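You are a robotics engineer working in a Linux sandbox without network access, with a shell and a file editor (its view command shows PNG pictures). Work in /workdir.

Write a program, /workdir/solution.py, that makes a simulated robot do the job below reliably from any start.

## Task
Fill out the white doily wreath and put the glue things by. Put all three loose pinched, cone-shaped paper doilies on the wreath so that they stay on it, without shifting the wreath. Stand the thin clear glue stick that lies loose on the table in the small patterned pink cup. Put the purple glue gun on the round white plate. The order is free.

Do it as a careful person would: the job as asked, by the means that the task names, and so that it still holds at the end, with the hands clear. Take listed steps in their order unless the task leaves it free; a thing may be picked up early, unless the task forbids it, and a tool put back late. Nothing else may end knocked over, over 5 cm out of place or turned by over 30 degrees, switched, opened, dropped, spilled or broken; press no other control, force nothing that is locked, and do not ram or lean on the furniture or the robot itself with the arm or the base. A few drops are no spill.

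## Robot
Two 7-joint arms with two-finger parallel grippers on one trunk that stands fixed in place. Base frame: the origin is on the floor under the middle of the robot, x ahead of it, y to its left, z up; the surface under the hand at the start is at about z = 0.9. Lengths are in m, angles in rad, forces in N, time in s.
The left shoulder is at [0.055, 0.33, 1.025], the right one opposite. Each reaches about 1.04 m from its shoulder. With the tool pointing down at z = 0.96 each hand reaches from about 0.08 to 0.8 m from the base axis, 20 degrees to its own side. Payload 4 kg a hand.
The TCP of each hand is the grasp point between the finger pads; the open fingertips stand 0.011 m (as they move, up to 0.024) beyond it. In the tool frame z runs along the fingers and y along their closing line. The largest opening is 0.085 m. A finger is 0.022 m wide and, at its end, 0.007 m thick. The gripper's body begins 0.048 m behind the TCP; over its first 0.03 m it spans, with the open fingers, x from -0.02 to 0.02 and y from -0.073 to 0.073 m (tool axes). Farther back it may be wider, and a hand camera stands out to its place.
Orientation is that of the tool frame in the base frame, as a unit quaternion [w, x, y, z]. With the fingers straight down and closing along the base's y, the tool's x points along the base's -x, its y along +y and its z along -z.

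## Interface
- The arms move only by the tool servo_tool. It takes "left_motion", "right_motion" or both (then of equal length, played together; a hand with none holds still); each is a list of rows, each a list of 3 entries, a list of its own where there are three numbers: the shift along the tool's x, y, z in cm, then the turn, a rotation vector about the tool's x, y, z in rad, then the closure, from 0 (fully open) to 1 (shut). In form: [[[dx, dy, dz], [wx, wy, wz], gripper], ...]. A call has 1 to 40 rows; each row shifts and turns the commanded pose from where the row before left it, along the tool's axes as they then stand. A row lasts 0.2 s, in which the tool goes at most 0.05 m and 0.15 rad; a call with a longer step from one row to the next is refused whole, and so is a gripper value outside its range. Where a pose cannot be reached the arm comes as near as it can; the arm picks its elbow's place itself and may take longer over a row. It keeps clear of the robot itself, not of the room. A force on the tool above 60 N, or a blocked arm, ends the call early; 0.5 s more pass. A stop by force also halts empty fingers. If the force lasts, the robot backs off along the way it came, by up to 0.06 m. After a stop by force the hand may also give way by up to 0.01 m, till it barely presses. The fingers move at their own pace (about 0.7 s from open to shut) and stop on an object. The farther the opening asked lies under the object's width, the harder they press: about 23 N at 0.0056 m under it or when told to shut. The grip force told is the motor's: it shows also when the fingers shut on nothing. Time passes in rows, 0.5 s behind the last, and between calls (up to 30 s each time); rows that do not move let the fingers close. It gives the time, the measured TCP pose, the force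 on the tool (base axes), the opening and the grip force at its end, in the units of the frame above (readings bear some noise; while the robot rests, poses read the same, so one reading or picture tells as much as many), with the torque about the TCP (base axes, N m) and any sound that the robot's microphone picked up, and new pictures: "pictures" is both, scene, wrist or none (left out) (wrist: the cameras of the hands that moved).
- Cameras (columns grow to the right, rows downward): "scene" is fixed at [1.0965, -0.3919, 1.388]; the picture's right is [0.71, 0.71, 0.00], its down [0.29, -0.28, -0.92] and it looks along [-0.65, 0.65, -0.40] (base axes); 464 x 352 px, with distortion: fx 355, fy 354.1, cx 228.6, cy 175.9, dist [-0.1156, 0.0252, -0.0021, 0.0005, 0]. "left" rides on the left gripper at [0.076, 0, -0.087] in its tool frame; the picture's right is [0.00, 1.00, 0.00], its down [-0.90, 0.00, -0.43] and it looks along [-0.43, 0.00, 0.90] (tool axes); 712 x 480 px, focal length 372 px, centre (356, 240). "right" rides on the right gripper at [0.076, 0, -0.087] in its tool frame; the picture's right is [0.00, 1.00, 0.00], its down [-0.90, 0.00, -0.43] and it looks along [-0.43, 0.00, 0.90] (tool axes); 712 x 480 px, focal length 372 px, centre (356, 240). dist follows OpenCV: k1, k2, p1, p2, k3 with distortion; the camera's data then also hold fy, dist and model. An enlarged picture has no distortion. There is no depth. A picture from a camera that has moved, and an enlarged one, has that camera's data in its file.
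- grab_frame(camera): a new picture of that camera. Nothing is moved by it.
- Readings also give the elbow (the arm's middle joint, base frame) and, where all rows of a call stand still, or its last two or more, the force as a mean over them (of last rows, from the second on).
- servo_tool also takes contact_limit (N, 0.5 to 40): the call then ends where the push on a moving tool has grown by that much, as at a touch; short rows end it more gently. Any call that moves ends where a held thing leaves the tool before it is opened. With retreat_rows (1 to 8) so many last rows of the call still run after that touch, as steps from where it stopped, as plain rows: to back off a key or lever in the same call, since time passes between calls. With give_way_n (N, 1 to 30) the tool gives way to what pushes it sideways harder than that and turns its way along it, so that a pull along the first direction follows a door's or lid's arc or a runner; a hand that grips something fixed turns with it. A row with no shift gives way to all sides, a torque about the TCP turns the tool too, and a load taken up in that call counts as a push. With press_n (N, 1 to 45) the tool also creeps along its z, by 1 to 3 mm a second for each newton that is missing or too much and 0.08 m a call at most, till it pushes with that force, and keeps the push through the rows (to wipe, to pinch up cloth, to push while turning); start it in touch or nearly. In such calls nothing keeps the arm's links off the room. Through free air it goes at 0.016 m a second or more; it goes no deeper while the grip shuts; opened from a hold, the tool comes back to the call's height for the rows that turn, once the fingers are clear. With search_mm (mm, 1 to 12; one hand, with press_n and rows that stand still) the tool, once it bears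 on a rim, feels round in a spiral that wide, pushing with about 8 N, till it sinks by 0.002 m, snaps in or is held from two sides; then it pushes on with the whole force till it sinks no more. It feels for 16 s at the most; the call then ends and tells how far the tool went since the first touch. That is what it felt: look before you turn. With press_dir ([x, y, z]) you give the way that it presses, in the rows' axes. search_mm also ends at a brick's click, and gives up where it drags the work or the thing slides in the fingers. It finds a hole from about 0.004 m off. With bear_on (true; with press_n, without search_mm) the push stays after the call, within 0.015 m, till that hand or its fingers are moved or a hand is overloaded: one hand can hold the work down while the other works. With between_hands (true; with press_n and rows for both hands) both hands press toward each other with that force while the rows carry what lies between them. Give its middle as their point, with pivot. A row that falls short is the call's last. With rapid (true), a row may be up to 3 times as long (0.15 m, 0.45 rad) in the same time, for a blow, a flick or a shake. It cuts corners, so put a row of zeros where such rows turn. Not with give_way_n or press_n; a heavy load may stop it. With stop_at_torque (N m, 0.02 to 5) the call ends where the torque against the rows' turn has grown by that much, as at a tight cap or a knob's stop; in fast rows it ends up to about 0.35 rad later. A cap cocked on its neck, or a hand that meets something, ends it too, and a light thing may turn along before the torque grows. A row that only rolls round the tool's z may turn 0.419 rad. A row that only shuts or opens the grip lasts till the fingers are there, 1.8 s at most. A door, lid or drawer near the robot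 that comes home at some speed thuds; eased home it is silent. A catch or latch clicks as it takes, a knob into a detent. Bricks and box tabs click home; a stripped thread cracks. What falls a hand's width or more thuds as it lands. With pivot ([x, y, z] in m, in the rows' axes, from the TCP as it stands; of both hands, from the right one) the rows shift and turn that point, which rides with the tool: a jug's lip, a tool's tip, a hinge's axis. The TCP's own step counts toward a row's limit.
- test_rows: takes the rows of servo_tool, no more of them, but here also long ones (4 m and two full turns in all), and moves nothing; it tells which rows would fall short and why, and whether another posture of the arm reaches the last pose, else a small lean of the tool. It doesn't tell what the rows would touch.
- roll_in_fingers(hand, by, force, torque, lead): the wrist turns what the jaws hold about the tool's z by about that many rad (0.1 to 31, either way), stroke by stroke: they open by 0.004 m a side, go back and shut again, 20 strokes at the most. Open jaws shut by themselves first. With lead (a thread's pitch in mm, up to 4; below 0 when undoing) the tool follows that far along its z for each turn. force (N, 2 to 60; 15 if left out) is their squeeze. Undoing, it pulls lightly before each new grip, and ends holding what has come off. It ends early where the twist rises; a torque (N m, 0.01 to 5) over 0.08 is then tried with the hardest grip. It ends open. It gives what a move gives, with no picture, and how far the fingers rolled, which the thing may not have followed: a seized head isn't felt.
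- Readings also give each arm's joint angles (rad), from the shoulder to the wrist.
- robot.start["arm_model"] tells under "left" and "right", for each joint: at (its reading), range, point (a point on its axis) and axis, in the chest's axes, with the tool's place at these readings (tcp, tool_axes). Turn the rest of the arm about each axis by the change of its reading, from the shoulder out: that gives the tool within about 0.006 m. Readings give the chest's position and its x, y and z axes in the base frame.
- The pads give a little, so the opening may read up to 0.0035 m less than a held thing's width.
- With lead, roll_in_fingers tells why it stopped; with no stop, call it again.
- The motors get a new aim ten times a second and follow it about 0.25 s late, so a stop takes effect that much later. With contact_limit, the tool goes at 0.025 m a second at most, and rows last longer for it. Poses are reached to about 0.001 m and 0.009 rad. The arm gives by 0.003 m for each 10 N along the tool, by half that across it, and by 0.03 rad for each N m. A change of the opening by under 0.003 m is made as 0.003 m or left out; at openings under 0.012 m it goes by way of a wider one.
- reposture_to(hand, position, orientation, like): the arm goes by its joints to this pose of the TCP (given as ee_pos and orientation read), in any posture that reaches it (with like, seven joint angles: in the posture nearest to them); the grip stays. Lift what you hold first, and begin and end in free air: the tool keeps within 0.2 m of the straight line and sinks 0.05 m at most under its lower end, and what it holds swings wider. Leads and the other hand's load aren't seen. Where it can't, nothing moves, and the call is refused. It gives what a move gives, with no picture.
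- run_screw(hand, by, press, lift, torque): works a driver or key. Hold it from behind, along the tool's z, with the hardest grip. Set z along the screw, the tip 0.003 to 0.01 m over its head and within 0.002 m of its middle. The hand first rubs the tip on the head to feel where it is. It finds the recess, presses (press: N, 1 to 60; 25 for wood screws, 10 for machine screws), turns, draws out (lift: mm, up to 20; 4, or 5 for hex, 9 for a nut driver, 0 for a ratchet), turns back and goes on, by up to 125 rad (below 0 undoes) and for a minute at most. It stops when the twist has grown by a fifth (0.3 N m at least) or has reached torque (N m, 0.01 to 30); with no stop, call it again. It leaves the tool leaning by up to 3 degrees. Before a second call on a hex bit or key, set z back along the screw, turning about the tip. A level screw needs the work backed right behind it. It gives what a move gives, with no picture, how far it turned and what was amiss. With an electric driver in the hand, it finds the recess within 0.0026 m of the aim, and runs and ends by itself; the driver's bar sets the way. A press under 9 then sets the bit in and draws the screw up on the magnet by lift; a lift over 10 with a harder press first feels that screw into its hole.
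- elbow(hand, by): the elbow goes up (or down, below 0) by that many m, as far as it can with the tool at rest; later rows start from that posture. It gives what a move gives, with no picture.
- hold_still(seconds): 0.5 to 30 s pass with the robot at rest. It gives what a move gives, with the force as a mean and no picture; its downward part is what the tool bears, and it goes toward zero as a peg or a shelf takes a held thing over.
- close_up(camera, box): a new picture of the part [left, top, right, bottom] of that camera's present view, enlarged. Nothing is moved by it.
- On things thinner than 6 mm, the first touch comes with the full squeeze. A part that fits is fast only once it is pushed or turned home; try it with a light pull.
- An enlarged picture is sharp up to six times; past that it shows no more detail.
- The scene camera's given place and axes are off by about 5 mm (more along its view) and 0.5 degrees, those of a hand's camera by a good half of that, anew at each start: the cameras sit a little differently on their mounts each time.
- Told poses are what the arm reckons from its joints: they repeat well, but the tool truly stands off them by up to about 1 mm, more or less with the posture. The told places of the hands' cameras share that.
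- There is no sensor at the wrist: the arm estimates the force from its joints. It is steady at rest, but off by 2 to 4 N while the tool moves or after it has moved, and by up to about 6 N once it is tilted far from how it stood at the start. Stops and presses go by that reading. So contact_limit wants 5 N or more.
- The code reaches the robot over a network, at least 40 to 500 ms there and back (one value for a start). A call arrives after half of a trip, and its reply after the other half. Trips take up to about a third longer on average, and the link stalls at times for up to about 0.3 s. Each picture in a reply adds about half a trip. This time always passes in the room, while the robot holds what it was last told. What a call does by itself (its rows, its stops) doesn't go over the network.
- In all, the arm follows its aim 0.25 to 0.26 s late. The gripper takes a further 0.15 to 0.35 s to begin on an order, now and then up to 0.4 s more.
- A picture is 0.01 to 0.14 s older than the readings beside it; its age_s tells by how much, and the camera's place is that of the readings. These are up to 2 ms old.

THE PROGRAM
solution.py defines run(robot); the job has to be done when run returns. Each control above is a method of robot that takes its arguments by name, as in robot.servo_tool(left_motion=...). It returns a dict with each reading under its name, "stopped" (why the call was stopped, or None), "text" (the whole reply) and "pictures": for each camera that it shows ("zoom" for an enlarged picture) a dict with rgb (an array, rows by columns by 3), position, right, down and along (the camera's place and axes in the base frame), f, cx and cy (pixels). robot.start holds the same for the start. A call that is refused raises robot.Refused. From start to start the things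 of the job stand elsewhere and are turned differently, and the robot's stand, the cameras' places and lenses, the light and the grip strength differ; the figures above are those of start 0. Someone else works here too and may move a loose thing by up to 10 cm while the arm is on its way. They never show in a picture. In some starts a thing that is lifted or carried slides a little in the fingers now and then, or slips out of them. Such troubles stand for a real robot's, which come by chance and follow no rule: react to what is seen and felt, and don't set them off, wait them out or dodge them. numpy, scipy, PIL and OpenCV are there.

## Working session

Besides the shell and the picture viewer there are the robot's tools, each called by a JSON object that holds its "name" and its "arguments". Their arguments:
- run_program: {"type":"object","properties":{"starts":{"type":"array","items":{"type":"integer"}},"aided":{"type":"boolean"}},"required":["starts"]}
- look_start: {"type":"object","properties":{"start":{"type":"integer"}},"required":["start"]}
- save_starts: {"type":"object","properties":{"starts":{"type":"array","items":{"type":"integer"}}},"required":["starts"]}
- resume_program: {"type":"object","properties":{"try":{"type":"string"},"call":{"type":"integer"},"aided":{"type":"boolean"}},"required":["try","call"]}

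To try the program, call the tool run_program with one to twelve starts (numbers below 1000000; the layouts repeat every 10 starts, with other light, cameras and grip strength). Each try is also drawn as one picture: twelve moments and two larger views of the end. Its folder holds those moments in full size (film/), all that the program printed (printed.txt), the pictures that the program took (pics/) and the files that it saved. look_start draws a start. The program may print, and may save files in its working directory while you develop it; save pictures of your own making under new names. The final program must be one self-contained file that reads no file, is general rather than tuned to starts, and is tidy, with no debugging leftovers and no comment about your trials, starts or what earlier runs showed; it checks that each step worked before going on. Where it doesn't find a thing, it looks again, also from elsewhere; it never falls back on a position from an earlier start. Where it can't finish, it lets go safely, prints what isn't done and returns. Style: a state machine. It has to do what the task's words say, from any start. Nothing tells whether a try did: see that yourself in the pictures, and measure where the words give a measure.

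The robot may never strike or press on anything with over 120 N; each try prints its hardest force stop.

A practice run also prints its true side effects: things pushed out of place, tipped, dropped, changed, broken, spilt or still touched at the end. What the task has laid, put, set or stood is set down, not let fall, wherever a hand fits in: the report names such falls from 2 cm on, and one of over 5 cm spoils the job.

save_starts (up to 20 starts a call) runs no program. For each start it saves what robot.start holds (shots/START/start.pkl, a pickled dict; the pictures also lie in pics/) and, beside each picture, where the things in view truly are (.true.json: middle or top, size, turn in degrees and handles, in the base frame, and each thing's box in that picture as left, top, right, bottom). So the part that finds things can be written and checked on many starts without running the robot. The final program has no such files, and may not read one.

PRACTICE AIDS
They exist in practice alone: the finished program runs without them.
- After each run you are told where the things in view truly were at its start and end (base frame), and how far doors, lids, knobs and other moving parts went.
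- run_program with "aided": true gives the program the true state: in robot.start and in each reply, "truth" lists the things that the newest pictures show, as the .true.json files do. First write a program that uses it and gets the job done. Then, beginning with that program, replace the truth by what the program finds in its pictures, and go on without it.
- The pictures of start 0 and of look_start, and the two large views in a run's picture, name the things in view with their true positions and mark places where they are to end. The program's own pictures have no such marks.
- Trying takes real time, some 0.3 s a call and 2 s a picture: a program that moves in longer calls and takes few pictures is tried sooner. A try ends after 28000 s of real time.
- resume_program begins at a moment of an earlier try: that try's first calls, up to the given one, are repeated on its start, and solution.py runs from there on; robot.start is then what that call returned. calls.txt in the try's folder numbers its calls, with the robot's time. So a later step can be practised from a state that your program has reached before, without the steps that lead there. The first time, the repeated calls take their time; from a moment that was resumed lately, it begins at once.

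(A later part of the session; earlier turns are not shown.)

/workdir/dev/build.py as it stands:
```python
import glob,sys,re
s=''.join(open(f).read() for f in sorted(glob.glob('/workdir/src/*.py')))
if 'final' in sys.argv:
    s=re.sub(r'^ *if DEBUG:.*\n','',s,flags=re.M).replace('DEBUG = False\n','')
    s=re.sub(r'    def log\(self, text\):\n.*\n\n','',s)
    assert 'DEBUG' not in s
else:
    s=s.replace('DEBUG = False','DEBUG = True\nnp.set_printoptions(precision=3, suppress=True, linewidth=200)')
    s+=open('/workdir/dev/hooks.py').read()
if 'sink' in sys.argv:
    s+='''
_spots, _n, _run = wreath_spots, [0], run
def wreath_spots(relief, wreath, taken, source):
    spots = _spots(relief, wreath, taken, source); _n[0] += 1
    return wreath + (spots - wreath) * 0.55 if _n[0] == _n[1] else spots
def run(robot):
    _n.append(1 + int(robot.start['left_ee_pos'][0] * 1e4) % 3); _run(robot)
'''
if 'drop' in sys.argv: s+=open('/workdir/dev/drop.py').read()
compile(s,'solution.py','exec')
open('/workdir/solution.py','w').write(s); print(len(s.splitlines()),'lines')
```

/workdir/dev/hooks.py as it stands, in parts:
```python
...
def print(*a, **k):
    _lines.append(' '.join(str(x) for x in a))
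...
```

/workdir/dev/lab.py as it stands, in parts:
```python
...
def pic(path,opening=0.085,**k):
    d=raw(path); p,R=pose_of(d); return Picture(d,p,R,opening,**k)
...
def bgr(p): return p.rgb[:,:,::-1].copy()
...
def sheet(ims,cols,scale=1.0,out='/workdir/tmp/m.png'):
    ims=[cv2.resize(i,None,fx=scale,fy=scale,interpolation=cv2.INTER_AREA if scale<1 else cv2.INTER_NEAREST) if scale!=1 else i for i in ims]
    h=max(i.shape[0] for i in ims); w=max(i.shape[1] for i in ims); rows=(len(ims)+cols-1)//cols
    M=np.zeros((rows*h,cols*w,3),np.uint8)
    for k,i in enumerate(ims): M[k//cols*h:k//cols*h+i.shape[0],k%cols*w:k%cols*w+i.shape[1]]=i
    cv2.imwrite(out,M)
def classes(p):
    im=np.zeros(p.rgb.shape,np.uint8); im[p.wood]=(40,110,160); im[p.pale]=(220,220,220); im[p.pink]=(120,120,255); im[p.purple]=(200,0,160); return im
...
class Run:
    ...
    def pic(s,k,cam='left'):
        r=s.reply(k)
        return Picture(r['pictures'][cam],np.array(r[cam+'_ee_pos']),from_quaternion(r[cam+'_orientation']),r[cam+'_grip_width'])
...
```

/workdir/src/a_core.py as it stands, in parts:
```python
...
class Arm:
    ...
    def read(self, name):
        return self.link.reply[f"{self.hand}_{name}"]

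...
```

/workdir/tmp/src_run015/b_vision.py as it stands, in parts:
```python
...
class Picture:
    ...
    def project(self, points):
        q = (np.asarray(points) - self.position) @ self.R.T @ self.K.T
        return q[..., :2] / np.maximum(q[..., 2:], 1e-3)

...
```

```bash
cd /workdir && python3 dev/build.py
```

```text
1560 lines
```

{"name": "run_program", "arguments": {"starts": [0,9,13,14,15,16,18,33,34,35], "aided": true}}

```text
start 0: the program ran to its end; ended at 403 s after 137 calls; force stops 0; side effects: none; picture: runs/016_start0/film.png
truly, at the start (base frame, m): pinched doily middle [0.583, 0.048, 0.919], its own corners [[0.555, 0.024, 0.962], [0.558, 0.092, 0.921], [0.569, 0.102, 0.906], [0.548, 0.022, 0.954]], 33% lying open; doily wreath middle [0.593, 0.341, 0.958], turned 0.0 degrees; pinched doily middle [0.55, -0.055, 0.922], its own corners [[0.516, -0.006, 0.932], [0.534, -0.1, 0.942], [0.534, -0.108, 0.929], [0.52, -0.009, 0.942]], 24% lying open; pinched doily middle [0.708, 0.048, 0.917], its own corners [[0.737, 0.021, 0.951], [0.667, 0.015, 0.906], [0.656, 0.026, 0.913], [0.749, 0.02, 0.942]], 32% lying open; glue stick middle [0.194, 0.126, 0.903], turned 100.0 degrees; candle cup top [0.162, 0.011, 0.904], turned 5.0 degrees; hot glue gun middle [0.228, 0.328, 0.92], turned -40.0 degrees; side plate middle [0.38, 0.06, 0.91], turned 0.0 degrees; glue stick in the gun middle [0.225, 0.33, 0.969], slid to 0.0 (shut 0.0, open 0.036); small cup middle [0.162, 0.011, 0.935], turned 5.0 degrees; bare foam ring middle [0.3, -0.24, 0.913], turned 0.0 degrees
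truly, at the end (base frame, m): pinched doily middle [0.606, 0.476, 1.003], its own corners [[0.6, 0.429, 1.034], [0.565, 0.502, 1.02], [0.568, 0.52, 1.008], [0.59, 0.429, 1.026]], 37% lying open; doily wreath middle [0.593, 0.341, 0.958], turned 0.0 degrees; pinched doily middle [0.479, 0.419, 1.01], its own corners [[0.454, 0.465, 1.039], [0.467, 0.371, 1.026], [0.463, 0.366, 1.012], [0.461, 0.46, 1.046]], 28% lying open; pinched doily middle [0.507, 0.216, 0.996], its own corners [[0.5, 0.18, 1.034], [0.459, 0.242, 0.993], [0.467, 0.258, 0.997], [0.498, 0.171, 1.025]], 34% lying open; glue stick middle [0.161, 0.008, 0.955], turned 34.0 degrees; candle cup top [0.162, 0.011, 0.904], turned 5.0 degrees; hot glue gun middle [0.382, 0.058, 0.926], turned -40.0 degrees; side plate middle [0.38, 0.06, 0.91], turned 0.0 degrees; spare ribbon middle [0.355, -0.43, 0.9], its own corners [[0.534, -0.454, 0.9], [0.535, -0.416, 0.9], [0.176, -0.406, 0.9], [0.175, -0.444, 0.9]], 100% lying open; glue drip tile middle [0.335, -0.53, 0.903], turned 0.0 degrees; glue stick in the gun middle [0.38, 0.06, 0.975], slid to 0.0 (shut 0.0, open 0.036); wooden craft stick middle [0.49, -0.5, 0.901], turned -2.0 degrees; wooden craft stick middle [0.49, -0.527, 0.901], turned 0.0 degrees; bare foam ring middle [0.3, -0.24, 0.913], turned 0.0 degrees; coral ribbon spool middle [0.205, -0.535, 0.913], turned 30.0 degrees; wooden craft stick middle [0.49, -0.554, 0.901], turned 2.0 degrees
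truly, parts that move: glue stick in the gun slides from 0 (shut) to 36 (open) mm: 0 at the start, 0 to 0 on the way, 0 at the end; glue gun trigger slides from 0 (shut) to 8 (open) mm: -0 at the start, -0 to -0 on the way, -0 at the end
All done.
t 402.9 cpu 42

start 9: the program ran to its end; ended at 505 s after 193 calls; force stops 0; side effects: none; picture: runs/016_start9/film.png
truly, at the start (base frame, m): pinched doily middle [0.683, 0.148, 0.919], its own corners [[0.655, 0.124, 0.962], [0.658, 0.192, 0.921], [0.669, 0.202, 0.906], [0.648, 0.122, 0.954]], 33% lying open; doily wreath middle [0.693, 0.441, 0.958], turned 0.0 degrees; pinched doily middle [0.65, 0.045, 0.922], its own corners [[0.616, 0.094, 0.932], [0.634, 0.0, 0.942], [0.634, -0.008, 0.929], [0.62, 0.091, 0.942]], 24% lying open; pinched doily middle [0.808, 0.148, 0.917], its own corners [[0.837, 0.121, 0.951], [0.767, 0.115, 0.906], [0.756, 0.126, 0.913], [0.849, 0.12, 0.942]], 32% lying open; glue stick middle [0.294, 0.226, 0.903], turned 100.0 degrees; candle cup top [0.286, 0.136, 0.904], turned 2.0 degrees; hot glue gun middle [0.328, 0.428, 0.92], turned -40.0 degrees; side plate middle [0.48, 0.16, 0.91], turned 0.0 degrees; glue stick in the gun middle [0.325, 0.43, 0.969], slid to 0.0 (shut 0.0, open 0.036); glue gun trigger middle [0.323, 0.432, 0.925], slid to -0.0 (shut 0.0, open 0.008); bare foam ring middle [0.4, -0.14, 0.913], turned 0.0 degrees; small cup middle [0.286, 0.136, 0.935], turned 2.0 degrees; spare ribbon middle [0.455, -0.33, 0.9], its own corners [[0.634, -0.354, 0.9], [0.635, -0.316, 0.9], [0.276, -0.306, 0.9], [0.275, -0.344, 0.9]], 100% lying open
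truly, at the end (base frame, m): pinched doily middle [0.564, 0.493, 1.0], its own corners [[0.569, 0.437, 1.003], [0.516, 0.497, 1.013], [0.514, 0.519, 1.012], [0.563, 0.438, 0.993]], 34% lying open; doily wreath middle [0.693, 0.441, 0.958], turned 0.0 degrees; pinched doily middle [0.703, 0.583, 1.006], its own corners [[0.7, 0.636, 1.036], [0.675, 0.544, 1.026], [0.668, 0.54, 1.013], [0.706, 0.628, 1.043]], 28% lying open; pinched doily middle [0.606, 0.318, 0.997], its own corners [[0.597, 0.283, 1.035], [0.56, 0.346, 0.993], [0.568, 0.362, 0.996], [0.595, 0.274, 1.026]], 33% lying open; glue stick middle [0.288, 0.131, 0.955], turned 93.0 degrees; candle cup top [0.286, 0.136, 0.904], turned 1.0 degrees; hot glue gun middle [0.484, 0.158, 0.926], turned -40.0 degrees; side plate middle [0.482, 0.159, 0.91], turned 0.0 degrees; glue stick in the gun middle [0.481, 0.16, 0.975], slid to 0.0 (shut 0.0, open 0.036); coral ribbon spool middle [0.305, -0.435, 0.913], turned 30.0 degrees; glue drip tile middle [0.435, -0.43, 0.903], turned 0.0 degrees; turquoise ribbon spool middle [0.305, -0.55, 0.921], turned 30.0 degrees; spare ribbon middle [0.455, -0.33, 0.9], its own corners [[0.634, -0.354, 0.9], [0.635, -0.316, 0.9], [0.276, -0.306, 0.9], [0.275, -0.344, 0.9]], 100% lying open; jar of pearl beads middle [0.51, -0.55, 0.935], turned 0.0 degrees; wooden craft stick middle [0.59, -0.427, 0.901], turned 0.0 degrees; wooden craft stick middle [0.59, -0.4, 0.901], turned -2.0 degrees
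truly, parts that move: glue stick in the gun slides from 0 (shut) to 36 (open) mm: 0 at the start, 0 to 0 on the way, 0 at the end; glue gun trigger slides from 0 (shut) to 8 (open) mm: -0 at the start, -0 to -0 on the way, -0 at the end
lift_stick: a thing is no longer where it was seen
pick_doily: a thing is no longer where it was seen
All done.
t 504.8 cpu 56

start 13: the program ran to its end; ended at 386 s after 143 calls; force stops 0; side effects: none; picture: runs/016_start13/film.png
truly, at the start (base frame, m): pinched doily middle [0.633, 0.098, 0.919], its own corners [[0.605, 0.074, 0.962], [0.608, 0.142, 0.921], [0.619, 0.152, 0.906], [0.598, 0.072, 0.954]], 33% lying open; doily wreath middle [0.643, 0.391, 0.958], turned 0.0 degrees; pinched doily middle [0.6, -0.005, 0.922], its own corners [[0.566, 0.044, 0.932], [0.584, -0.05, 0.942], [0.584, -0.058, 0.929], [0.57, 0.041, 0.942]], 24% lying open; pinched doily middle [0.758, 0.098, 0.917], its own corners [[0.787, 0.071, 0.951], [0.717, 0.065, 0.906], [0.706, 0.076, 0.913], [0.799, 0.07, 0.942]], 32% lying open; glue stick middle [0.244, 0.176, 0.903], turned 100.0 degrees; candle cup top [0.248, 0.084, 0.904], turned -173.0 degrees; hot glue gun middle [0.278, 0.378, 0.92], turned -40.0 degrees; side plate middle [0.43, 0.11, 0.91], turned 0.0 degrees; glue stick in the gun middle [0.275, 0.38, 0.969], slid to 0.0 (shut 0.0, open 0.036); bare foam ring middle [0.35, -0.19, 0.913], turned 0.0 degrees; small cup middle [0.248, 0.084, 0.935], turned -173.0 degrees; spare ribbon middle [0.405, -0.38, 0.9], its own corners [[0.584, -0.404, 0.9], [0.585, -0.366, 0.9], [0.226, -0.356, 0.9], [0.225, -0.394, 0.9]], 100% lying open
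truly, at the end (base frame, m): pinched doily middle [0.642, 0.522, 1.003], its own corners [[0.633, 0.469, 1.023], [0.603, 0.545, 1.026], [0.607, 0.566, 1.018], [0.625, 0.471, 1.015]], 38% lying open; doily wreath middle [0.643, 0.391, 0.958], turned 0.0 degrees; pinched doily middle [0.528, 0.472, 1.01], its own corners [[0.507, 0.523, 1.033], [0.512, 0.427, 1.031], [0.506, 0.421, 1.017], [0.514, 0.519, 1.042]], 27% lying open; pinched doily middle [0.524, 0.286, 0.997], its own corners [[0.543, 0.242, 1.02], [0.472, 0.287, 1.01], [0.473, 0.304, 1.018], [0.54, 0.234, 1.007]], 37% lying open; glue stick middle [0.25, 0.085, 0.955], turned -136.0 degrees; candle cup top [0.248, 0.084, 0.904], turned -173.0 degrees; hot glue gun middle [0.43, 0.107, 0.926], turned -41.0 degrees; side plate middle [0.43, 0.11, 0.91], turned 0.0 degrees; glue stick in the gun middle [0.427, 0.11, 0.975], slid to 0.0 (shut 0.0, open 0.036); glue drip tile middle [0.385, -0.48, 0.903], turned 0.0 degrees; spare ribbon middle [0.405, -0.38, 0.9], its own corners [[0.584, -0.404, 0.9], [0.585, -0.366, 0.9], [0.226, -0.356, 0.9], [0.225, -0.394, 0.9]], 100% lying open; coral ribbon spool middle [0.255, -0.485, 0.913], turned 30.0 degrees; jar of pearl beads middle [0.46, -0.6, 0.935], turned 0.0 degrees; glue gun trigger middle [0.425, 0.112, 0.931], slid to -0.0 (shut 0.0, open 0.008); turquoise ribbon spool middle [0.255, -0.6, 0.921], turned 30.0 degrees; wooden craft stick middle [0.54, -0.45, 0.901], turned -2.0 degrees
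truly, parts that move: glue stick in the gun slides from 0 (shut) to 36 (open) mm: 0 at the start, 0 to 0 on the way, 0 at the end; glue gun trigger slides from 0 (shut) to 8 (open) mm: -0 at the start, -0 to -0 on the way, -0 at the end
All done.
t 385.9 cpu 45

start 14: the program ran to its end; ended at 451 s after 176 calls; force stops 0; side effects: none; picture: runs/016_start14/film.png
truly, at the start (base frame, m): pinched doily middle [0.583, 0.098, 0.919], its own corners [[0.555, 0.074, 0.962], [0.558, 0.142, 0.921], [0.569, 0.152, 0.906], [0.548, 0.072, 0.954]], 33% lying open; doily wreath middle [0.593, 0.391, 0.958], turned 0.0 degrees; pinched doily middle [0.55, -0.005, 0.922], its own corners [[0.516, 0.044, 0.932], [0.534, -0.05, 0.942], [0.534, -0.058, 0.929], [0.52, 0.041, 0.942]], 24% lying open; pinched doily middle [0.708, 0.098, 0.917], its own corners [[0.737, 0.071, 0.951], [0.667, 0.065, 0.906], [0.656, 0.076, 0.913], [0.749, 0.07, 0.942]], 32% lying open; glue stick middle [0.194, 0.176, 0.903], turned 100.0 degrees; candle cup top [0.21, 0.056, 0.904], turned 131.0 degrees; hot glue gun middle [0.228, 0.378, 0.92], turned -40.0 degrees; side plate middle [0.38, 0.11, 0.91], turned 0.0 degrees; small cup middle [0.21, 0.056, 0.935], turned 131.0 degrees; bare foam ring middle [0.3, -0.19, 0.913], turned 0.0 degrees
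truly, at the end (base frame, m): pinched doily middle [0.619, 0.534, 1.005], its own corners [[0.587, 0.515, 1.047], [0.618, 0.583, 1.018], [0.632, 0.59, 1.003], [0.578, 0.519, 1.039]], 36% lying open; doily wreath middle [0.593, 0.391, 0.958], turned 0.0 degrees; pinched doily middle [0.51, 0.494, 1.012], its own corners [[0.486, 0.537, 1.048], [0.495, 0.445, 1.021], [0.49, 0.442, 1.006], [0.494, 0.53, 1.055]], 28% lying open; pinched doily middle [0.457, 0.292, 1.006], its own corners [[0.501, 0.271, 1.026], [0.42, 0.253, 1.007], [0.41, 0.262, 1.017], [0.507, 0.27, 1.014]], 32% lying open; glue stick middle [0.285, 0.146, 0.904], turned 100.0 degrees; candle cup top [0.21, 0.056, 0.904], turned 131.0 degrees; hot glue gun middle [0.381, 0.106, 0.926], turned -40.0 degrees; side plate middle [0.38, 0.11, 0.91], turned 0.0 degrees; spare ribbon middle [0.355, -0.38, 0.9], its own corners [[0.534, -0.404, 0.9], [0.535, -0.366, 0.9], [0.176, -0.356, 0.9], [0.175, -0.394, 0.9]], 100% lying open; glue drip tile middle [0.335, -0.48, 0.903], turned 0.0 degrees; glue stick in the gun middle [0.379, 0.108, 0.975], slid to 0.0 (shut 0.0, open 0.036); jar of pearl beads middle [0.41, -0.6, 0.935], turned 0.0 degrees; wooden craft stick middle [0.49, -0.45, 0.901], turned -2.0 degrees; wooden craft stick middle [0.49, -0.477, 0.901], turned 0.0 degrees; coral ribbon spool middle [0.205, -0.485, 0.913], turned 30.0 degrees; wooden craft stick middle [0.49, -0.504, 0.901], turned 2.0 degrees
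truly, parts that move: glue stick in the gun slides from 0 (shut) to 36 (open) mm: 0 at the start, 0 to 0 on the way, 0 at the end; glue gun trigger slides from 0 (shut) to 8 (open) mm: -0 at the start, -0 to -0 on the way, -0 at the end
turn_stick: a thing is no longer where it was seen
look_at_stick: the stick is nowhere to be seen
look_at_stick: the stick is nowhere to be seen
look_at_stick: the stick is nowhere to be seen
Not done: the glue stick is not in the cup.
t 450.8 cpu 75

start 15: the program ran to its end; ended at 438 s after 164 calls; force stops 0; side effects: none; picture: runs/016_start15/film.png
truly, at the start (base frame, m): pinched doily middle [0.683, 0.148, 0.919], its own corners [[0.655, 0.124, 0.962], [0.658, 0.192, 0.921], [0.669, 0.202, 0.906], [0.648, 0.122, 0.954]], 33% lying open; doily wreath middle [0.693, 0.441, 0.958], turned 0.0 degrees; pinched doily middle [0.65, 0.045, 0.922], its own corners [[0.616, 0.094, 0.932], [0.634, 0.0, 0.942], [0.634, -0.008, 0.929], [0.62, 0.091, 0.942]], 24% lying open; pinched doily middle [0.808, 0.148, 0.917], its own corners [[0.837, 0.121, 0.951], [0.767, 0.115, 0.906], [0.756, 0.126, 0.913], [0.849, 0.12, 0.942]], 32% lying open; glue stick middle [0.294, 0.226, 0.903], turned 100.0 degrees; candle cup top [0.312, 0.089, 0.904], turned -159.0 degrees; hot glue gun middle [0.328, 0.428, 0.92], turned -40.0 degrees; side plate middle [0.48, 0.16, 0.91], turned 0.0 degrees; glue stick in the gun middle [0.325, 0.43, 0.969], slid to 0.0 (shut 0.0, open 0.036); small cup middle [0.312, 0.089, 0.935], turned -159.0 degrees; bare foam ring middle [0.4, -0.14, 0.913], turned 0.0 degrees
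truly, at the end (base frame, m): pinched doily middle [0.577, 0.535, 1.008], its own corners [[0.521, 0.537, 1.017], [0.591, 0.556, 1.052], [0.614, 0.555, 1.048], [0.525, 0.55, 1.016]], 37% lying open; doily wreath middle [0.693, 0.441, 0.958], turned 0.0 degrees; pinched doily middle [0.695, 0.579, 1.008], its own corners [[0.695, 0.63, 1.041], [0.661, 0.543, 1.021], [0.654, 0.542, 1.007], [0.699, 0.621, 1.048]], 28% lying open; pinched doily middle [0.579, 0.332, 0.997], its own corners [[0.608, 0.303, 1.029], [0.531, 0.31, 1.0], [0.523, 0.326, 1.005], [0.615, 0.296, 1.018]], 35% lying open; glue stick middle [0.316, 0.099, 0.954], turned 73.0 degrees; candle cup top [0.312, 0.089, 0.904], turned -159.0 degrees; hot glue gun middle [0.486, 0.158, 0.926], turned -41.0 degrees; side plate middle [0.48, 0.16, 0.91], turned 0.0 degrees; glue stick in the gun middle [0.484, 0.161, 0.975], slid to 0.0 (shut 0.0, open 0.036); coral ribbon spool middle [0.305, -0.435, 0.913], turned 30.0 degrees; glue drip tile middle [0.435, -0.43, 0.903], turned 0.0 degrees; turquoise ribbon spool middle [0.305, -0.55, 0.921], turned 30.0 degrees; spare ribbon middle [0.455, -0.33, 0.9], its own corners [[0.634, -0.354, 0.9], [0.635, -0.316, 0.9], [0.276, -0.306, 0.9], [0.275, -0.344, 0.9]], 100% lying open; jar of pearl beads middle [0.51, -0.55, 0.935], turned 0.0 degrees; wooden craft stick middle [0.59, -0.427, 0.901], turned 0.0 degrees; wooden craft stick middle [0.59, -0.4, 0.901], turned -2.0 degrees
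truly, parts that move: glue stick in the gun slides from 0 (shut) to 36 (open) mm: 0 at the start, 0 to 0 on the way, 0 at the end; glue gun trigger slides from 0 (shut) to 8 (open) mm: -0 at the start, -0 to -0 on the way, -0 at the end
pick_doily: a thing is no longer where it was seen
All done.
t 437.4 cpu 56

start 16: the program ran to its end; ended at 380 s after 143 calls; force stops 0; side effects: none; picture: runs/016_start16/film.png
truly, at the start (base frame, m): pinched doily middle [0.633, 0.048, 0.919], its own corners [[0.605, 0.024, 0.962], [0.608, 0.092, 0.921], [0.619, 0.102, 0.906], [0.598, 0.022, 0.954]], 33% lying open; doily wreath middle [0.643, 0.341, 0.958], turned 0.0 degrees; pinched doily middle [0.6, -0.055, 0.922], its own corners [[0.566, -0.006, 0.932], [0.584, -0.1, 0.942], [0.584, -0.108, 0.929], [0.57, -0.009, 0.942]], 24% lying open; pinched doily middle [0.758, 0.048, 0.917], its own corners [[0.787, 0.021, 0.951], [0.717, 0.015, 0.906], [0.706, 0.026, 0.913], [0.799, 0.02, 0.942]], 32% lying open; glue stick middle [0.244, 0.126, 0.903], turned 100.0 degrees; candle cup top [0.245, -0.056, 0.904], turned 140.0 degrees; hot glue gun middle [0.278, 0.328, 0.92], turned -40.0 degrees; side plate middle [0.43, 0.06, 0.91], turned 0.0 degrees; small cup middle [0.245, -0.056, 0.935], turned 140.0 degrees; glue stick in the gun middle [0.275, 0.33, 0.969], slid to 0.0 (shut 0.0, open 0.036); bare foam ring middle [0.35, -0.24, 0.913], turned 0.0 degrees
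truly, at the end (base frame, m): pinched doily middle [0.67, 0.478, 1.007], its own corners [[0.697, 0.452, 1.049], [0.624, 0.46, 1.019], [0.613, 0.471, 1.004], [0.697, 0.445, 1.042]], 35% lying open; doily wreath middle [0.643, 0.341, 0.958], turned 0.0 degrees; pinched doily middle [0.553, 0.439, 1.012], its own corners [[0.528, 0.484, 1.044], [0.538, 0.391, 1.022], [0.534, 0.387, 1.007], [0.535, 0.477, 1.052]], 29% lying open; pinched doily middle [0.544, 0.233, 1.007], its own corners [[0.547, 0.188, 1.033], [0.492, 0.239, 0.999], [0.491, 0.254, 1.008], [0.551, 0.181, 1.022]], 30% lying open; glue stick middle [0.246, -0.06, 0.955], turned -176.0 degrees; candle cup top [0.245, -0.056, 0.904], turned 140.0 degrees; hot glue gun middle [0.434, 0.059, 0.926], turned -40.0 degrees; side plate middle [0.43, 0.06, 0.91], turned 0.0 degrees; spare ribbon middle [0.405, -0.43, 0.9], its own corners [[0.584, -0.454, 0.9], [0.585, -0.416, 0.9], [0.226, -0.406, 0.9], [0.225, -0.444, 0.9]], 100% lying open; glue stick in the gun middle [0.431, 0.061, 0.975], slid to 0.0 (shut 0.0, open 0.036); glue drip tile middle [0.385, -0.53, 0.903], turned 0.0 degrees; coral ribbon spool middle [0.255, -0.535, 0.913], turned 30.0 degrees; bare foam ring middle [0.35, -0.24, 0.913], turned 0.0 degrees; glue gun trigger middle [0.429, 0.063, 0.931], slid to -0.0 (shut 0.0, open 0.008); wooden craft stick middle [0.54, -0.5, 0.901], turned -2.0 degrees; wooden craft stick middle [0.54, -0.527, 0.901], turned 0.0 degrees
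truly, parts that move: glue stick in the gun slides from 0 (shut) to 36 (open) mm: 0 at the start, 0 to 0 on the way, 0 at the end; glue gun trigger slides from 0 (shut) to 8 (open) mm: -0 at the start, -0 to -0 on the way, -0 at the end
All done.
t 379.4 cpu 47

start 18: the program ran to its end; ended at 380 s after 141 calls; force stops 0; side effects: none; picture: runs/016_start18/film.png
truly, at the start (base frame, m): pinched doily middle [0.633, 0.048, 0.919], its own corners [[0.605, 0.024, 0.962], [0.608, 0.092, 0.921], [0.619, 0.102, 0.906], [0.598, 0.022, 0.954]], 33% lying open; doily wreath middle [0.643, 0.341, 0.958], turned 0.0 degrees; pinched doily middle [0.6, -0.055, 0.922], its own corners [[0.566, -0.006, 0.932], [0.584, -0.1, 0.942], [0.584, -0.108, 0.929], [0.57, -0.009, 0.942]], 24% lying open; pinched doily middle [0.758, 0.048, 0.917], its own corners [[0.787, 0.021, 0.951], [0.717, 0.015, 0.906], [0.706, 0.026, 0.913], [0.799, 0.02, 0.942]], 32% lying open; glue stick middle [0.244, 0.126, 0.903], turned 100.0 degrees; candle cup top [0.258, 0.009, 0.904], turned 60.0 degrees; hot glue gun middle [0.278, 0.328, 0.92], turned -40.0 degrees; side plate middle [0.43, 0.06, 0.91], turned 0.0 degrees; glue stick in the gun middle [0.275, 0.33, 0.969], slid to 0.0 (shut 0.0, open 0.036); small cup middle [0.258, 0.009, 0.935], turned 60.0 degrees; bare foam ring middle [0.35, -0.24, 0.913], turned 0.0 degrees
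truly, at the end (base frame, m): pinched doily middle [0.634, 0.477, 1.012], its own corners [[0.606, 0.496, 1.056], [0.673, 0.51, 1.016], [0.685, 0.502, 1.0], [0.603, 0.503, 1.049]], 32% lying open; doily wreath middle [0.643, 0.341, 0.958], turned 0.0 degrees; pinched doily middle [0.529, 0.422, 1.01], its own corners [[0.507, 0.473, 1.034], [0.512, 0.377, 1.03], [0.507, 0.371, 1.016], [0.514, 0.468, 1.042]], 27% lying open; pinched doily middle [0.534, 0.231, 0.995], its own corners [[0.563, 0.216, 1.036], [0.5, 0.19, 0.987], [0.486, 0.2, 0.99], [0.574, 0.214, 1.029]], 32% lying open; glue stick middle [0.259, 0.006, 0.955], turned 173.0 degrees; candle cup top [0.258, 0.009, 0.904], turned 60.0 degrees; hot glue gun middle [0.431, 0.056, 0.926], turned -40.0 degrees; side plate middle [0.43, 0.06, 0.91], turned 0.0 degrees; spare ribbon middle [0.405, -0.43, 0.9], its own corners [[0.584, -0.454, 0.9], [0.585, -0.416, 0.9], [0.226, -0.406, 0.9], [0.225, -0.444, 0.9]], 100% lying open; glue stick in the gun middle [0.428, 0.059, 0.975], slid to 0.0 (shut 0.0, open 0.036); glue drip tile middle [0.385, -0.53, 0.903], turned 0.0 degrees; coral ribbon spool middle [0.255, -0.535, 0.913], turned 30.0 degrees; bare foam ring middle [0.35, -0.24, 0.913], turned 0.0 degrees; glue gun trigger middle [0.426, 0.06, 0.931], slid to -0.0 (shut 0.0, open 0.008); wooden craft stick middle [0.54, -0.5, 0.901], turned -2.0 degrees; wooden craft stick middle [0.54, -0.527, 0.901], turned 0.0 degrees
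truly, parts that move: glue stick in the gun slides from 0 (shut) to 36 (open) mm: 0 at the start, 0 to 0 on the way, 0 at the end; glue gun trigger slides from 0 (shut) to 8 (open) mm: -0 at the start, -0 to -0 on the way, -0 at the end
All done.
t 380.1 cpu 47

start 33: the program ran to its end; ended at 372 s after 146 calls; force stops 0; side effects: none; picture: runs/016_start33/film.png
truly, at the start (base frame, m): pinched doily middle [0.633, 0.098, 0.919], its own corners [[0.605, 0.074, 0.962], [0.608, 0.142, 0.921], [0.619, 0.152, 0.906], [0.598, 0.072, 0.954]], 33% lying open; doily wreath middle [0.643, 0.391, 0.958], turned 0.0 degrees; pinched doily middle [0.6, -0.005, 0.922], its own corners [[0.566, 0.044, 0.932], [0.584, -0.05, 0.942], [0.584, -0.058, 0.929], [0.57, 0.041, 0.942]], 24% lying open; pinched doily middle [0.758, 0.098, 0.917], its own corners [[0.787, 0.071, 0.951], [0.717, 0.065, 0.906], [0.706, 0.076, 0.913], [0.799, 0.07, 0.942]], 32% lying open; glue stick middle [0.244, 0.176, 0.903], turned 100.0 degrees; candle cup top [0.248, 0.084, 0.904], turned -173.0 degrees; hot glue gun middle [0.278, 0.378, 0.92], turned -40.0 degrees; side plate middle [0.43, 0.11, 0.91], turned 0.0 degrees; glue stick in the gun middle [0.275, 0.38, 0.969], slid to 0.0 (shut 0.0, open 0.036); small cup middle [0.248, 0.084, 0.935], turned -173.0 degrees; bare foam ring middle [0.35, -0.19, 0.913], turned 0.0 degrees
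truly, at the end (base frame, m): pinched doily middle [0.648, 0.538, 1.007], its own corners [[0.622, 0.522, 1.055], [0.66, 0.585, 1.022], [0.672, 0.591, 1.005], [0.614, 0.529, 1.049]], 35% lying open; doily wreath middle [0.643, 0.391, 0.958], turned 0.0 degrees; pinched doily middle [0.562, 0.495, 1.012], its own corners [[0.539, 0.537, 1.048], [0.548, 0.446, 1.021], [0.542, 0.444, 1.007], [0.547, 0.531, 1.055]], 29% lying open; pinched doily middle [0.535, 0.277, 0.999], its own corners [[0.552, 0.239, 1.03], [0.482, 0.271, 1.0], [0.48, 0.288, 1.006], [0.556, 0.231, 1.019]], 34% lying open; glue stick middle [0.249, 0.078, 0.955], turned -153.0 degrees; candle cup top [0.248, 0.084, 0.904], turned -173.0 degrees; hot glue gun middle [0.432, 0.11, 0.926], turned -40.0 degrees; side plate middle [0.43, 0.11, 0.91], turned 0.0 degrees; glue stick in the gun middle [0.43, 0.112, 0.975], slid to 0.0 (shut 0.0, open 0.036); glue drip tile middle [0.385, -0.48, 0.903], turned 0.0 degrees; spare ribbon middle [0.405, -0.38, 0.9], its own corners [[0.584, -0.404, 0.9], [0.585, -0.366, 0.9], [0.226, -0.356, 0.9], [0.225, -0.394, 0.9]], 100% lying open; coral ribbon spool middle [0.255, -0.485, 0.913], turned 30.0 degrees; jar of pearl beads middle [0.46, -0.6, 0.935], turned 0.0 degrees; turquoise ribbon spool middle [0.255, -0.6, 0.921], turned 30.0 degrees; wooden craft stick middle [0.54, -0.45, 0.901], turned -2.0 degrees; wooden craft stick middle [0.54, -0.477, 0.901], turned 0.0 degrees
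truly, parts that move: glue stick in the gun slides from 0 (shut) to 36 (open) mm: 0 at the start, 0 to 0 on the way, 0 at the end; glue gun trigger slides from 0 (shut) to 8 (open) mm: -0 at the start, -0 to -0 on the way, -0 at the end
All done.
t 372.3 cpu 46

start 34: the program ran to its end; ended at 702 s after 222 calls; force stops 0; side effects: none; picture: runs/016_start34/film.png
truly, at the start (base frame, m): pinched doily middle [0.583, 0.098, 0.919], its own corners [[0.555, 0.074, 0.962], [0.558, 0.142, 0.921], [0.569, 0.152, 0.906], [0.548, 0.072, 0.954]], 33% lying open; doily wreath middle [0.593, 0.391, 0.958], turned 0.0 degrees; pinched doily middle [0.55, -0.005, 0.922], its own corners [[0.516, 0.044, 0.932], [0.534, -0.05, 0.942], [0.534, -0.058, 0.929], [0.52, 0.041, 0.942]], 24% lying open; pinched doily middle [0.708, 0.098, 0.917], its own corners [[0.737, 0.071, 0.951], [0.667, 0.065, 0.906], [0.656, 0.076, 0.913], [0.749, 0.07, 0.942]], 32% lying open; glue stick middle [0.194, 0.176, 0.903], turned 100.0 degrees; candle cup top [0.21, 0.056, 0.904], turned 131.0 degrees; hot glue gun middle [0.228, 0.378, 0.92], turned -40.0 degrees; side plate middle [0.38, 0.11, 0.91], turned 0.0 degrees; small cup middle [0.21, 0.056, 0.935], turned 131.0 degrees; bare foam ring middle [0.3, -0.19, 0.913], turned 0.0 degrees
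truly, at the end (base frame, m): pinched doily middle [0.583, 0.098, 0.919], its own corners [[0.555, 0.074, 0.962], [0.558, 0.142, 0.921], [0.569, 0.152, 0.906], [0.548, 0.072, 0.954]], 33% lying open; doily wreath middle [0.593, 0.391, 0.958], turned 0.0 degrees; pinched doily middle [0.55, -0.005, 0.922], its own corners [[0.516, 0.044, 0.932], [0.534, -0.05, 0.942], [0.534, -0.058, 0.929], [0.52, 0.041, 0.942]], 24% lying open; pinched doily middle [0.708, 0.098, 0.917], its own corners [[0.737, 0.071, 0.951], [0.667, 0.065, 0.906], [0.656, 0.076, 0.913], [0.749, 0.07, 0.942]], 32% lying open; glue stick middle [0.232, 0.174, 0.904], turned 52.0 degrees; candle cup top [0.21, 0.056, 0.904], turned 131.0 degrees; hot glue gun middle [0.228, 0.378, 0.92], turned -40.0 degrees; side plate middle [0.344, 0.052, 0.91], turned 1.0 degrees; spare ribbon middle [0.355, -0.38, 0.9], its own corners [[0.534, -0.404, 0.9], [0.535, -0.366, 0.9], [0.176, -0.356, 0.9], [0.175, -0.394, 0.9]], 100% lying open; glue drip tile middle [0.335, -0.48, 0.903], turned 0.0 degrees; small cup middle [0.21, 0.056, 0.935], turned 131.0 degrees; jar of pearl beads middle [0.41, -0.6, 0.935], turned 0.0 degrees; wooden craft stick middle [0.49, -0.45, 0.901], turned -2.0 degrees; wooden craft stick middle [0.49, -0.477, 0.901], turned 0.0 degrees; coral ribbon spool middle [0.205, -0.485, 0.913], turned 30.0 degrees; wooden craft stick middle [0.49, -0.504, 0.901], turned 2.0 degrees
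truly, parts that move: glue stick in the gun slides from 0 (shut) to 36 (open) mm: 0 at the start, 0 to 0 on the way, 0 at the end; glue gun trigger slides from 0 (shut) to 8 (open) mm: -0 at the start, -0 to -0 on the way, -0 at the end
stand_stick: the stick or the cup is not where it should be
stand_stick: the stick or the cup is not where it should be
stand_stick: the stick or the cup is not where it should be
stand_stick: the stick or the cup is not where it should be
stand_stick: the stick or the cup is not where it should be
stand_stick: the stick or the cup is not where it should be
stand_stick: the stick or the cup is not where it should be
stand_stick: the stick or the cup is not where it should be
Traceback (most recent call last):
  File "solution.py", line 1552, in run
    Job(rec).run()
    ~~~~~~~~~~~~^^
  File "solution.py", line 1168, in run
    if DEBUG: self.log(state.__name__)
              ~~~~~~~~^^^^^^^^^^^^^^^^
  File "solution.py", line 1547, in _log2
    if text == 'choose' and (self.arm.link.reply['t'] > CAP[0] or sum(not l.startswith(('[', ' ', 'stick ', 'cup ', 'plate ', 'gun ', 'heap', 'ring', 'lump', 'held', 'mount')) for l in _lines) > CAP[1]): raise TimeoutError('dev cap')
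                                                                                                                                                                                                            ^^^^^^^^^^^^^^^^^^^^^^^^^^^^^
TimeoutError: dev cap

t 701.9 cpu 34

start 35: the program ran to its end; ended at 425 s after 163 calls; force stops 0; side effects: none; picture: runs/016_start35/film.png
truly, at the start (base frame, m): pinched doily middle [0.683, 0.148, 0.919], its own corners [[0.655, 0.124, 0.962], [0.658, 0.192, 0.921], [0.669, 0.202, 0.906], [0.648, 0.122, 0.954]], 33% lying open; doily wreath middle [0.693, 0.441, 0.958], turned 0.0 degrees; pinched doily middle [0.65, 0.045, 0.922], its own corners [[0.616, 0.094, 0.932], [0.634, 0.0, 0.942], [0.634, -0.008, 0.929], [0.62, 0.091, 0.942]], 24% lying open; pinched doily middle [0.808, 0.148, 0.917], its own corners [[0.837, 0.121, 0.951], [0.767, 0.115, 0.906], [0.756, 0.126, 0.913], [0.849, 0.12, 0.942]], 32% lying open; glue stick middle [0.294, 0.226, 0.903], turned 100.0 degrees; candle cup top [0.312, 0.089, 0.904], turned -159.0 degrees; hot glue gun middle [0.328, 0.428, 0.92], turned -40.0 degrees; side plate middle [0.48, 0.16, 0.91], turned 0.0 degrees; glue stick in the gun middle [0.325, 0.43, 0.969], slid to 0.0 (shut 0.0, open 0.036); small cup middle [0.312, 0.089, 0.935], turned -159.0 degrees; bare foam ring middle [0.4, -0.14, 0.913], turned 0.0 degrees
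truly, at the end (base frame, m): pinched doily middle [0.571, 0.527, 1.006], its own corners [[0.53, 0.499, 1.032], [0.57, 0.569, 1.035], [0.586, 0.58, 1.026], [0.525, 0.505, 1.026]], 41% lying open; doily wreath middle [0.693, 0.441, 0.958], turned 0.0 degrees; pinched doily middle [0.693, 0.58, 1.008], its own corners [[0.69, 0.63, 1.041], [0.662, 0.541, 1.022], [0.655, 0.54, 1.008], [0.695, 0.622, 1.048]], 27% lying open; pinched doily middle [0.578, 0.334, 0.997], its own corners [[0.598, 0.298, 1.029], [0.524, 0.324, 0.999], [0.523, 0.333, 1.007], [0.609, 0.292, 1.018]], 34% lying open; glue stick middle [0.313, 0.084, 0.955], turned -111.0 degrees; candle cup top [0.312, 0.089, 0.904], turned -159.0 degrees; hot glue gun middle [0.479, 0.16, 0.926], turned -41.0 degrees; side plate middle [0.48, 0.16, 0.91], turned 0.0 degrees; glue stick in the gun middle [0.476, 0.162, 0.975], slid to 0.0 (shut 0.0, open 0.036); coral ribbon spool middle [0.305, -0.435, 0.913], turned 30.0 degrees; glue drip tile middle [0.435, -0.43, 0.903], turned 0.0 degrees; turquoise ribbon spool middle [0.305, -0.55, 0.921], turned 30.0 degrees; spare ribbon middle [0.455, -0.33, 0.9], its own corners [[0.634, -0.354, 0.9], [0.635, -0.316, 0.9], [0.276, -0.306, 0.9], [0.275, -0.344, 0.9]], 100% lying open; jar of pearl beads middle [0.51, -0.55, 0.935], turned 0.0 degrees; wooden craft stick middle [0.59, -0.427, 0.901], turned 0.0 degrees; wooden craft stick middle [0.59, -0.4, 0.901], turned -2.0 degrees
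truly, parts that move: glue stick in the gun slides from 0 (shut) to 36 (open) mm: 0 at the start, 0 to 0 on the way, 0 at the end; glue gun trigger slides from 0 (shut) to 8 (open) mm: -0 at the start, -0 to -0 on the way, -0 at the end
All done.
t 425.0 cpu 56
```

```bash
cd /workdir; grep -E '^(stick|\[|look|turn)' runs/016_start14/log.txt | grep -v choose | cut -c1-130 | sed -n 1,36p; echo; grep -E '^(held|cup|\[|stand)' runs/016_start34/log.txt | grep -v choose | cut -c1-170 | sed -n 8,34p
```

```text
[0] #0 survey [0.35  0.416 1.184] 0.0851
stick [0.92  0.548 0.903] 2.2918311805232934 0.380809485912323 0.0135 1.0 [np.False_, np.False_]
stick [0.602 0.11  0.903] 82.50592249883854 0.3586506247520447 0.0145 1.0 [np.False_, np.True_]
stick [ 0.555 -0.037  0.903] 64.17127305465219 0.3598748743534088 0.0135 1.0 [np.True_, np.True_]
stick [0.195 0.175 0.903] 100.26761414789407 0.8158278465270996 0.0085 0.8946585 [np.True_, np.True_]
[30] #11 look_at_stick [0.222 0.178 1.236] 0.0851
stick [0.194 0.175 0.903] 100.26761414789407 0.8568248152732849 0.0075 0.92732555 [np.True_, np.True_]
stick [0.194 0.175 0.903] 100.26761414789407 0.8691565990447998 0.007 0.94728285 [np.True_, np.True_]
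[42] #17 turn_stick [0.153 0.191 1.096] 0.0851
turn_stick: a thing is no longer where it was seen
[50] #18 recover [0.195 0.171 0.964] 0.03
[61] #22 look_at_stick [0.234 0.198 1.237] 0.03
stick [ 0.243 -0.088  0.903] 28.64788975654116 0.6225736737251282 0.0095 1.0 [np.False_, np.False_]
stick [0.285 0.144 0.903] 97.40282517223994 0.4612658619880676 0.012 1.0 [np.False_, np.False_]
stick [0.397 0.205 0.903] 174.7521275149011 0.31883710622787476 0.016 1.0 [np.False_, np.False_]
stick [0.286 0.143 0.903] 99.12169855763241 0.5283198952674866 0.012 1.0 [np.False_, np.True_]
stick [0.137 0.307 0.903] 90.52733163067008 0.3342078924179077 0.012 1.0 [np.False_, np.False_]
stick [0.328 0.113 0.903] 38.961130068895976 0.3418729603290558 0.0115 1.0 [np.False_, np.False_]
stick [0.217 0.395 0.903] 154.69860468532227 0.38351649045944214 0.0155 1.0 [np.False_, np.False_]
stick [0.206 0.418 0.903] 153.5526890950606 0.548440158367157 0.0 1.0 [np.False_, np.False_]
stick [0.16  0.475 0.903] 91.67324722093171 0.3858056962490082 0.007 0.83879125 [np.False_, np.False_]
stick [0.162 0.495 0.903] 83.6518380891002 0.5697866082191467 0.006 0.89283943 [np.False_, np.False_]
stick [0.185 0.4   0.903] 120.32113697747289 0.4294685423374176 0.014 1.0 [np.False_, np.False_]
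stick [0.216 0.383 0.903] 124.33184154338863 0.5574564933776855 0.016 1.0 [np.False_, np.False_]
stick [ 0.386 -0.263  0.903] 37.81521447863433 0.5119181275367737 0.0125 1.0 [np.False_, np.False_]
stick [0.537 0.013 0.903] 169.02254956359286 0.4079568684101105 0.0135 1.0 [np.True_, np.True_]
stick [ 0.41  -0.192  0.903] 77.92226013779195 0.3952084183692932 0.0155 1.0 [np.False_, np.False_]
stick [0.48  0.26  0.903] 155.2715624804531 0.4851166307926178 0.0145 1.0 [np.False_, np.False_]
stick [0.535 0.007 0.903] 115.7374746164263 0.3846835494041443 0.0 1.0 [np.True_, np.True_]
stick [ 0.405 -0.208  0.903] 99.12169855763241 0.36714133620262146 0.0155 1.0 [np.False_, np.False_]
stick [0.914 0.548 0.903] -0.5729577951308229 0.41468897461891174 0.013000000000000001 1.0 [np.False_, np.False_]
stick [ 0.53  -0.007  0.903] 115.7374746164263 0.36403316259384155 0.015 1.0 [np.False_, np.False_]
stick [ 0.543 -0.     0.903] 115.7374746164263 0.40329331159591675 0.013000000000000001 1.0 [np.True_, np.True_]
stick [1.074 0.464 0.903] 89.95437383553924 0.35908058285713196 0.0135 1.0 [np.True_, np.False_]
stick [0.604 0.12  0.903] 89.38141604040842 0.3488030731678009 0.013000000000000001 1.0 [np.True_, np.True_]
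stick [0.588 0.113 0.903] 88.23550045014677 0.3510729670524597 0.0 1.0 [np.True_, np.True_]

[69] #27 look_at_stick [0.223 0.176 0.966] 0.0299
cup [0.212 0.055 0.969] 0.38969823718070984 True 0.0
cup [0.212 0.055 0.969] 0.35933616757392883 False 0.3055555555555556
[90] #36 lift_stick [0.179 0.192 1.097] 0.0853
[115] #43 stand_stick [0.227 0.072 1.165] 0.0068
cup [0.211 0.052 0.969] 0.2795514166355133 False 0.0
held (np.float32(9.449476), array([-0.01 , -0.   ,  0.023]), array([0.719, 0.   , 0.695])) 46.0
stand_stick: the stick or the cup is not where it should be
[122] #46 recover [0.227 0.071 1.099] 0.0068
[155] #54 look_at_stick [0.234 0.199 1.236] 0.0299
cup [0.212 0.054 0.969] 0.3953966200351715 True 0.0
cup [0.212 0.055 0.969] 0.36080455780029297 False 0.4444444444444444
[168] #60 lift_stick [0.18  0.191 1.096] 0.085
[193] #67 stand_stick [0.226 0.07  1.163] 0.0068
cup [0.211 0.052 0.969] 0.27028942108154297 False 0.041666666666666664
held (np.float32(9.847458), array([-0.01 , -0.   ,  0.023]), array([0.707, 0.   , 0.707])) 45.0
stand_stick: the stick or the cup is not where it should be
[200] #70 recover [0.226 0.07  1.098] 0.0068
[233] #78 look_at_stick [0.234 0.198 1.237] 0.0299
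cup [0.211 0.054 0.969] 0.3889673948287964 True 0.0
cup [0.213 0.054 0.969] 0.364555299282074 False 0.4444444444444444
[246] #84 lift_stick [0.182 0.191 1.096] 0.0853
[271] #91 stand_stick [0.226 0.069 1.163] 0.0068
cup [0.211 0.052 0.969] 0.27160826325416565 False 0.041666666666666664
held (np.float32(9.596126), array([-0.011,  0.   ,  0.024]), array([0.731, 0.   , 0.682])) 47.0
stand_stick: the stick or the cup is not where it should be
[277] #94 recover [0.226 0.069 1.098] 0.0068
```

```bash
cd /workdir && cat > tmp/x9.py <<'E'
exec(open('/workdir/dev/lab.py').read())
ims=[]
def crop(P,c,half=70,k=5):
    u,v=P.project(np.array(c)).astype(int); s=np.s_[max(v-half,0):v+half,max(u-half,0):u+half]
    return [cv2.resize(a[s],(350,350),interpolation=cv2.INTER_CUBIC) for a in (bgr(P),classes(P))]
r=Run('016_start14'); 
for k in (23,26,27,29): print(k,list(r.calls[k][2]['pictures']),r.calls[k][2]['left_ee_pos'])
ims+=crop(r.pic(26),[0.285,0.146,0.903])+crop(r.pic(29),[0.285,0.146,0.903])
r=Run('016_start34')
for k in (44,45,46): print(k,r.calls[k][0],list(r.calls[k][2]['pictures']))
P=r.pic(46,'right'); ims+=crop(P,[0.21,0.056,0.95],50); ims+=[cv2.resize(bgr(P),(350,236))]; ims+=crop(r.pic(33),[0.21,0.056,0.95],50)[:1]
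sheet(ims,4)
E
rm -f tmp/m.png; python3 tmp/x9.py
```

```text
23 ['left'] [0.2124, 0.0953, 1.116]
26 ['left'] [0.1858, 0.2103, 1.0953]
27 ['left'] [0.152, 0.2315, 1.0962]
29 ['left'] [0.2562, 0.1984, 1.2367]
44 servo_tool ['right']
45 servo_tool []
46 grab_frame ['right']
```

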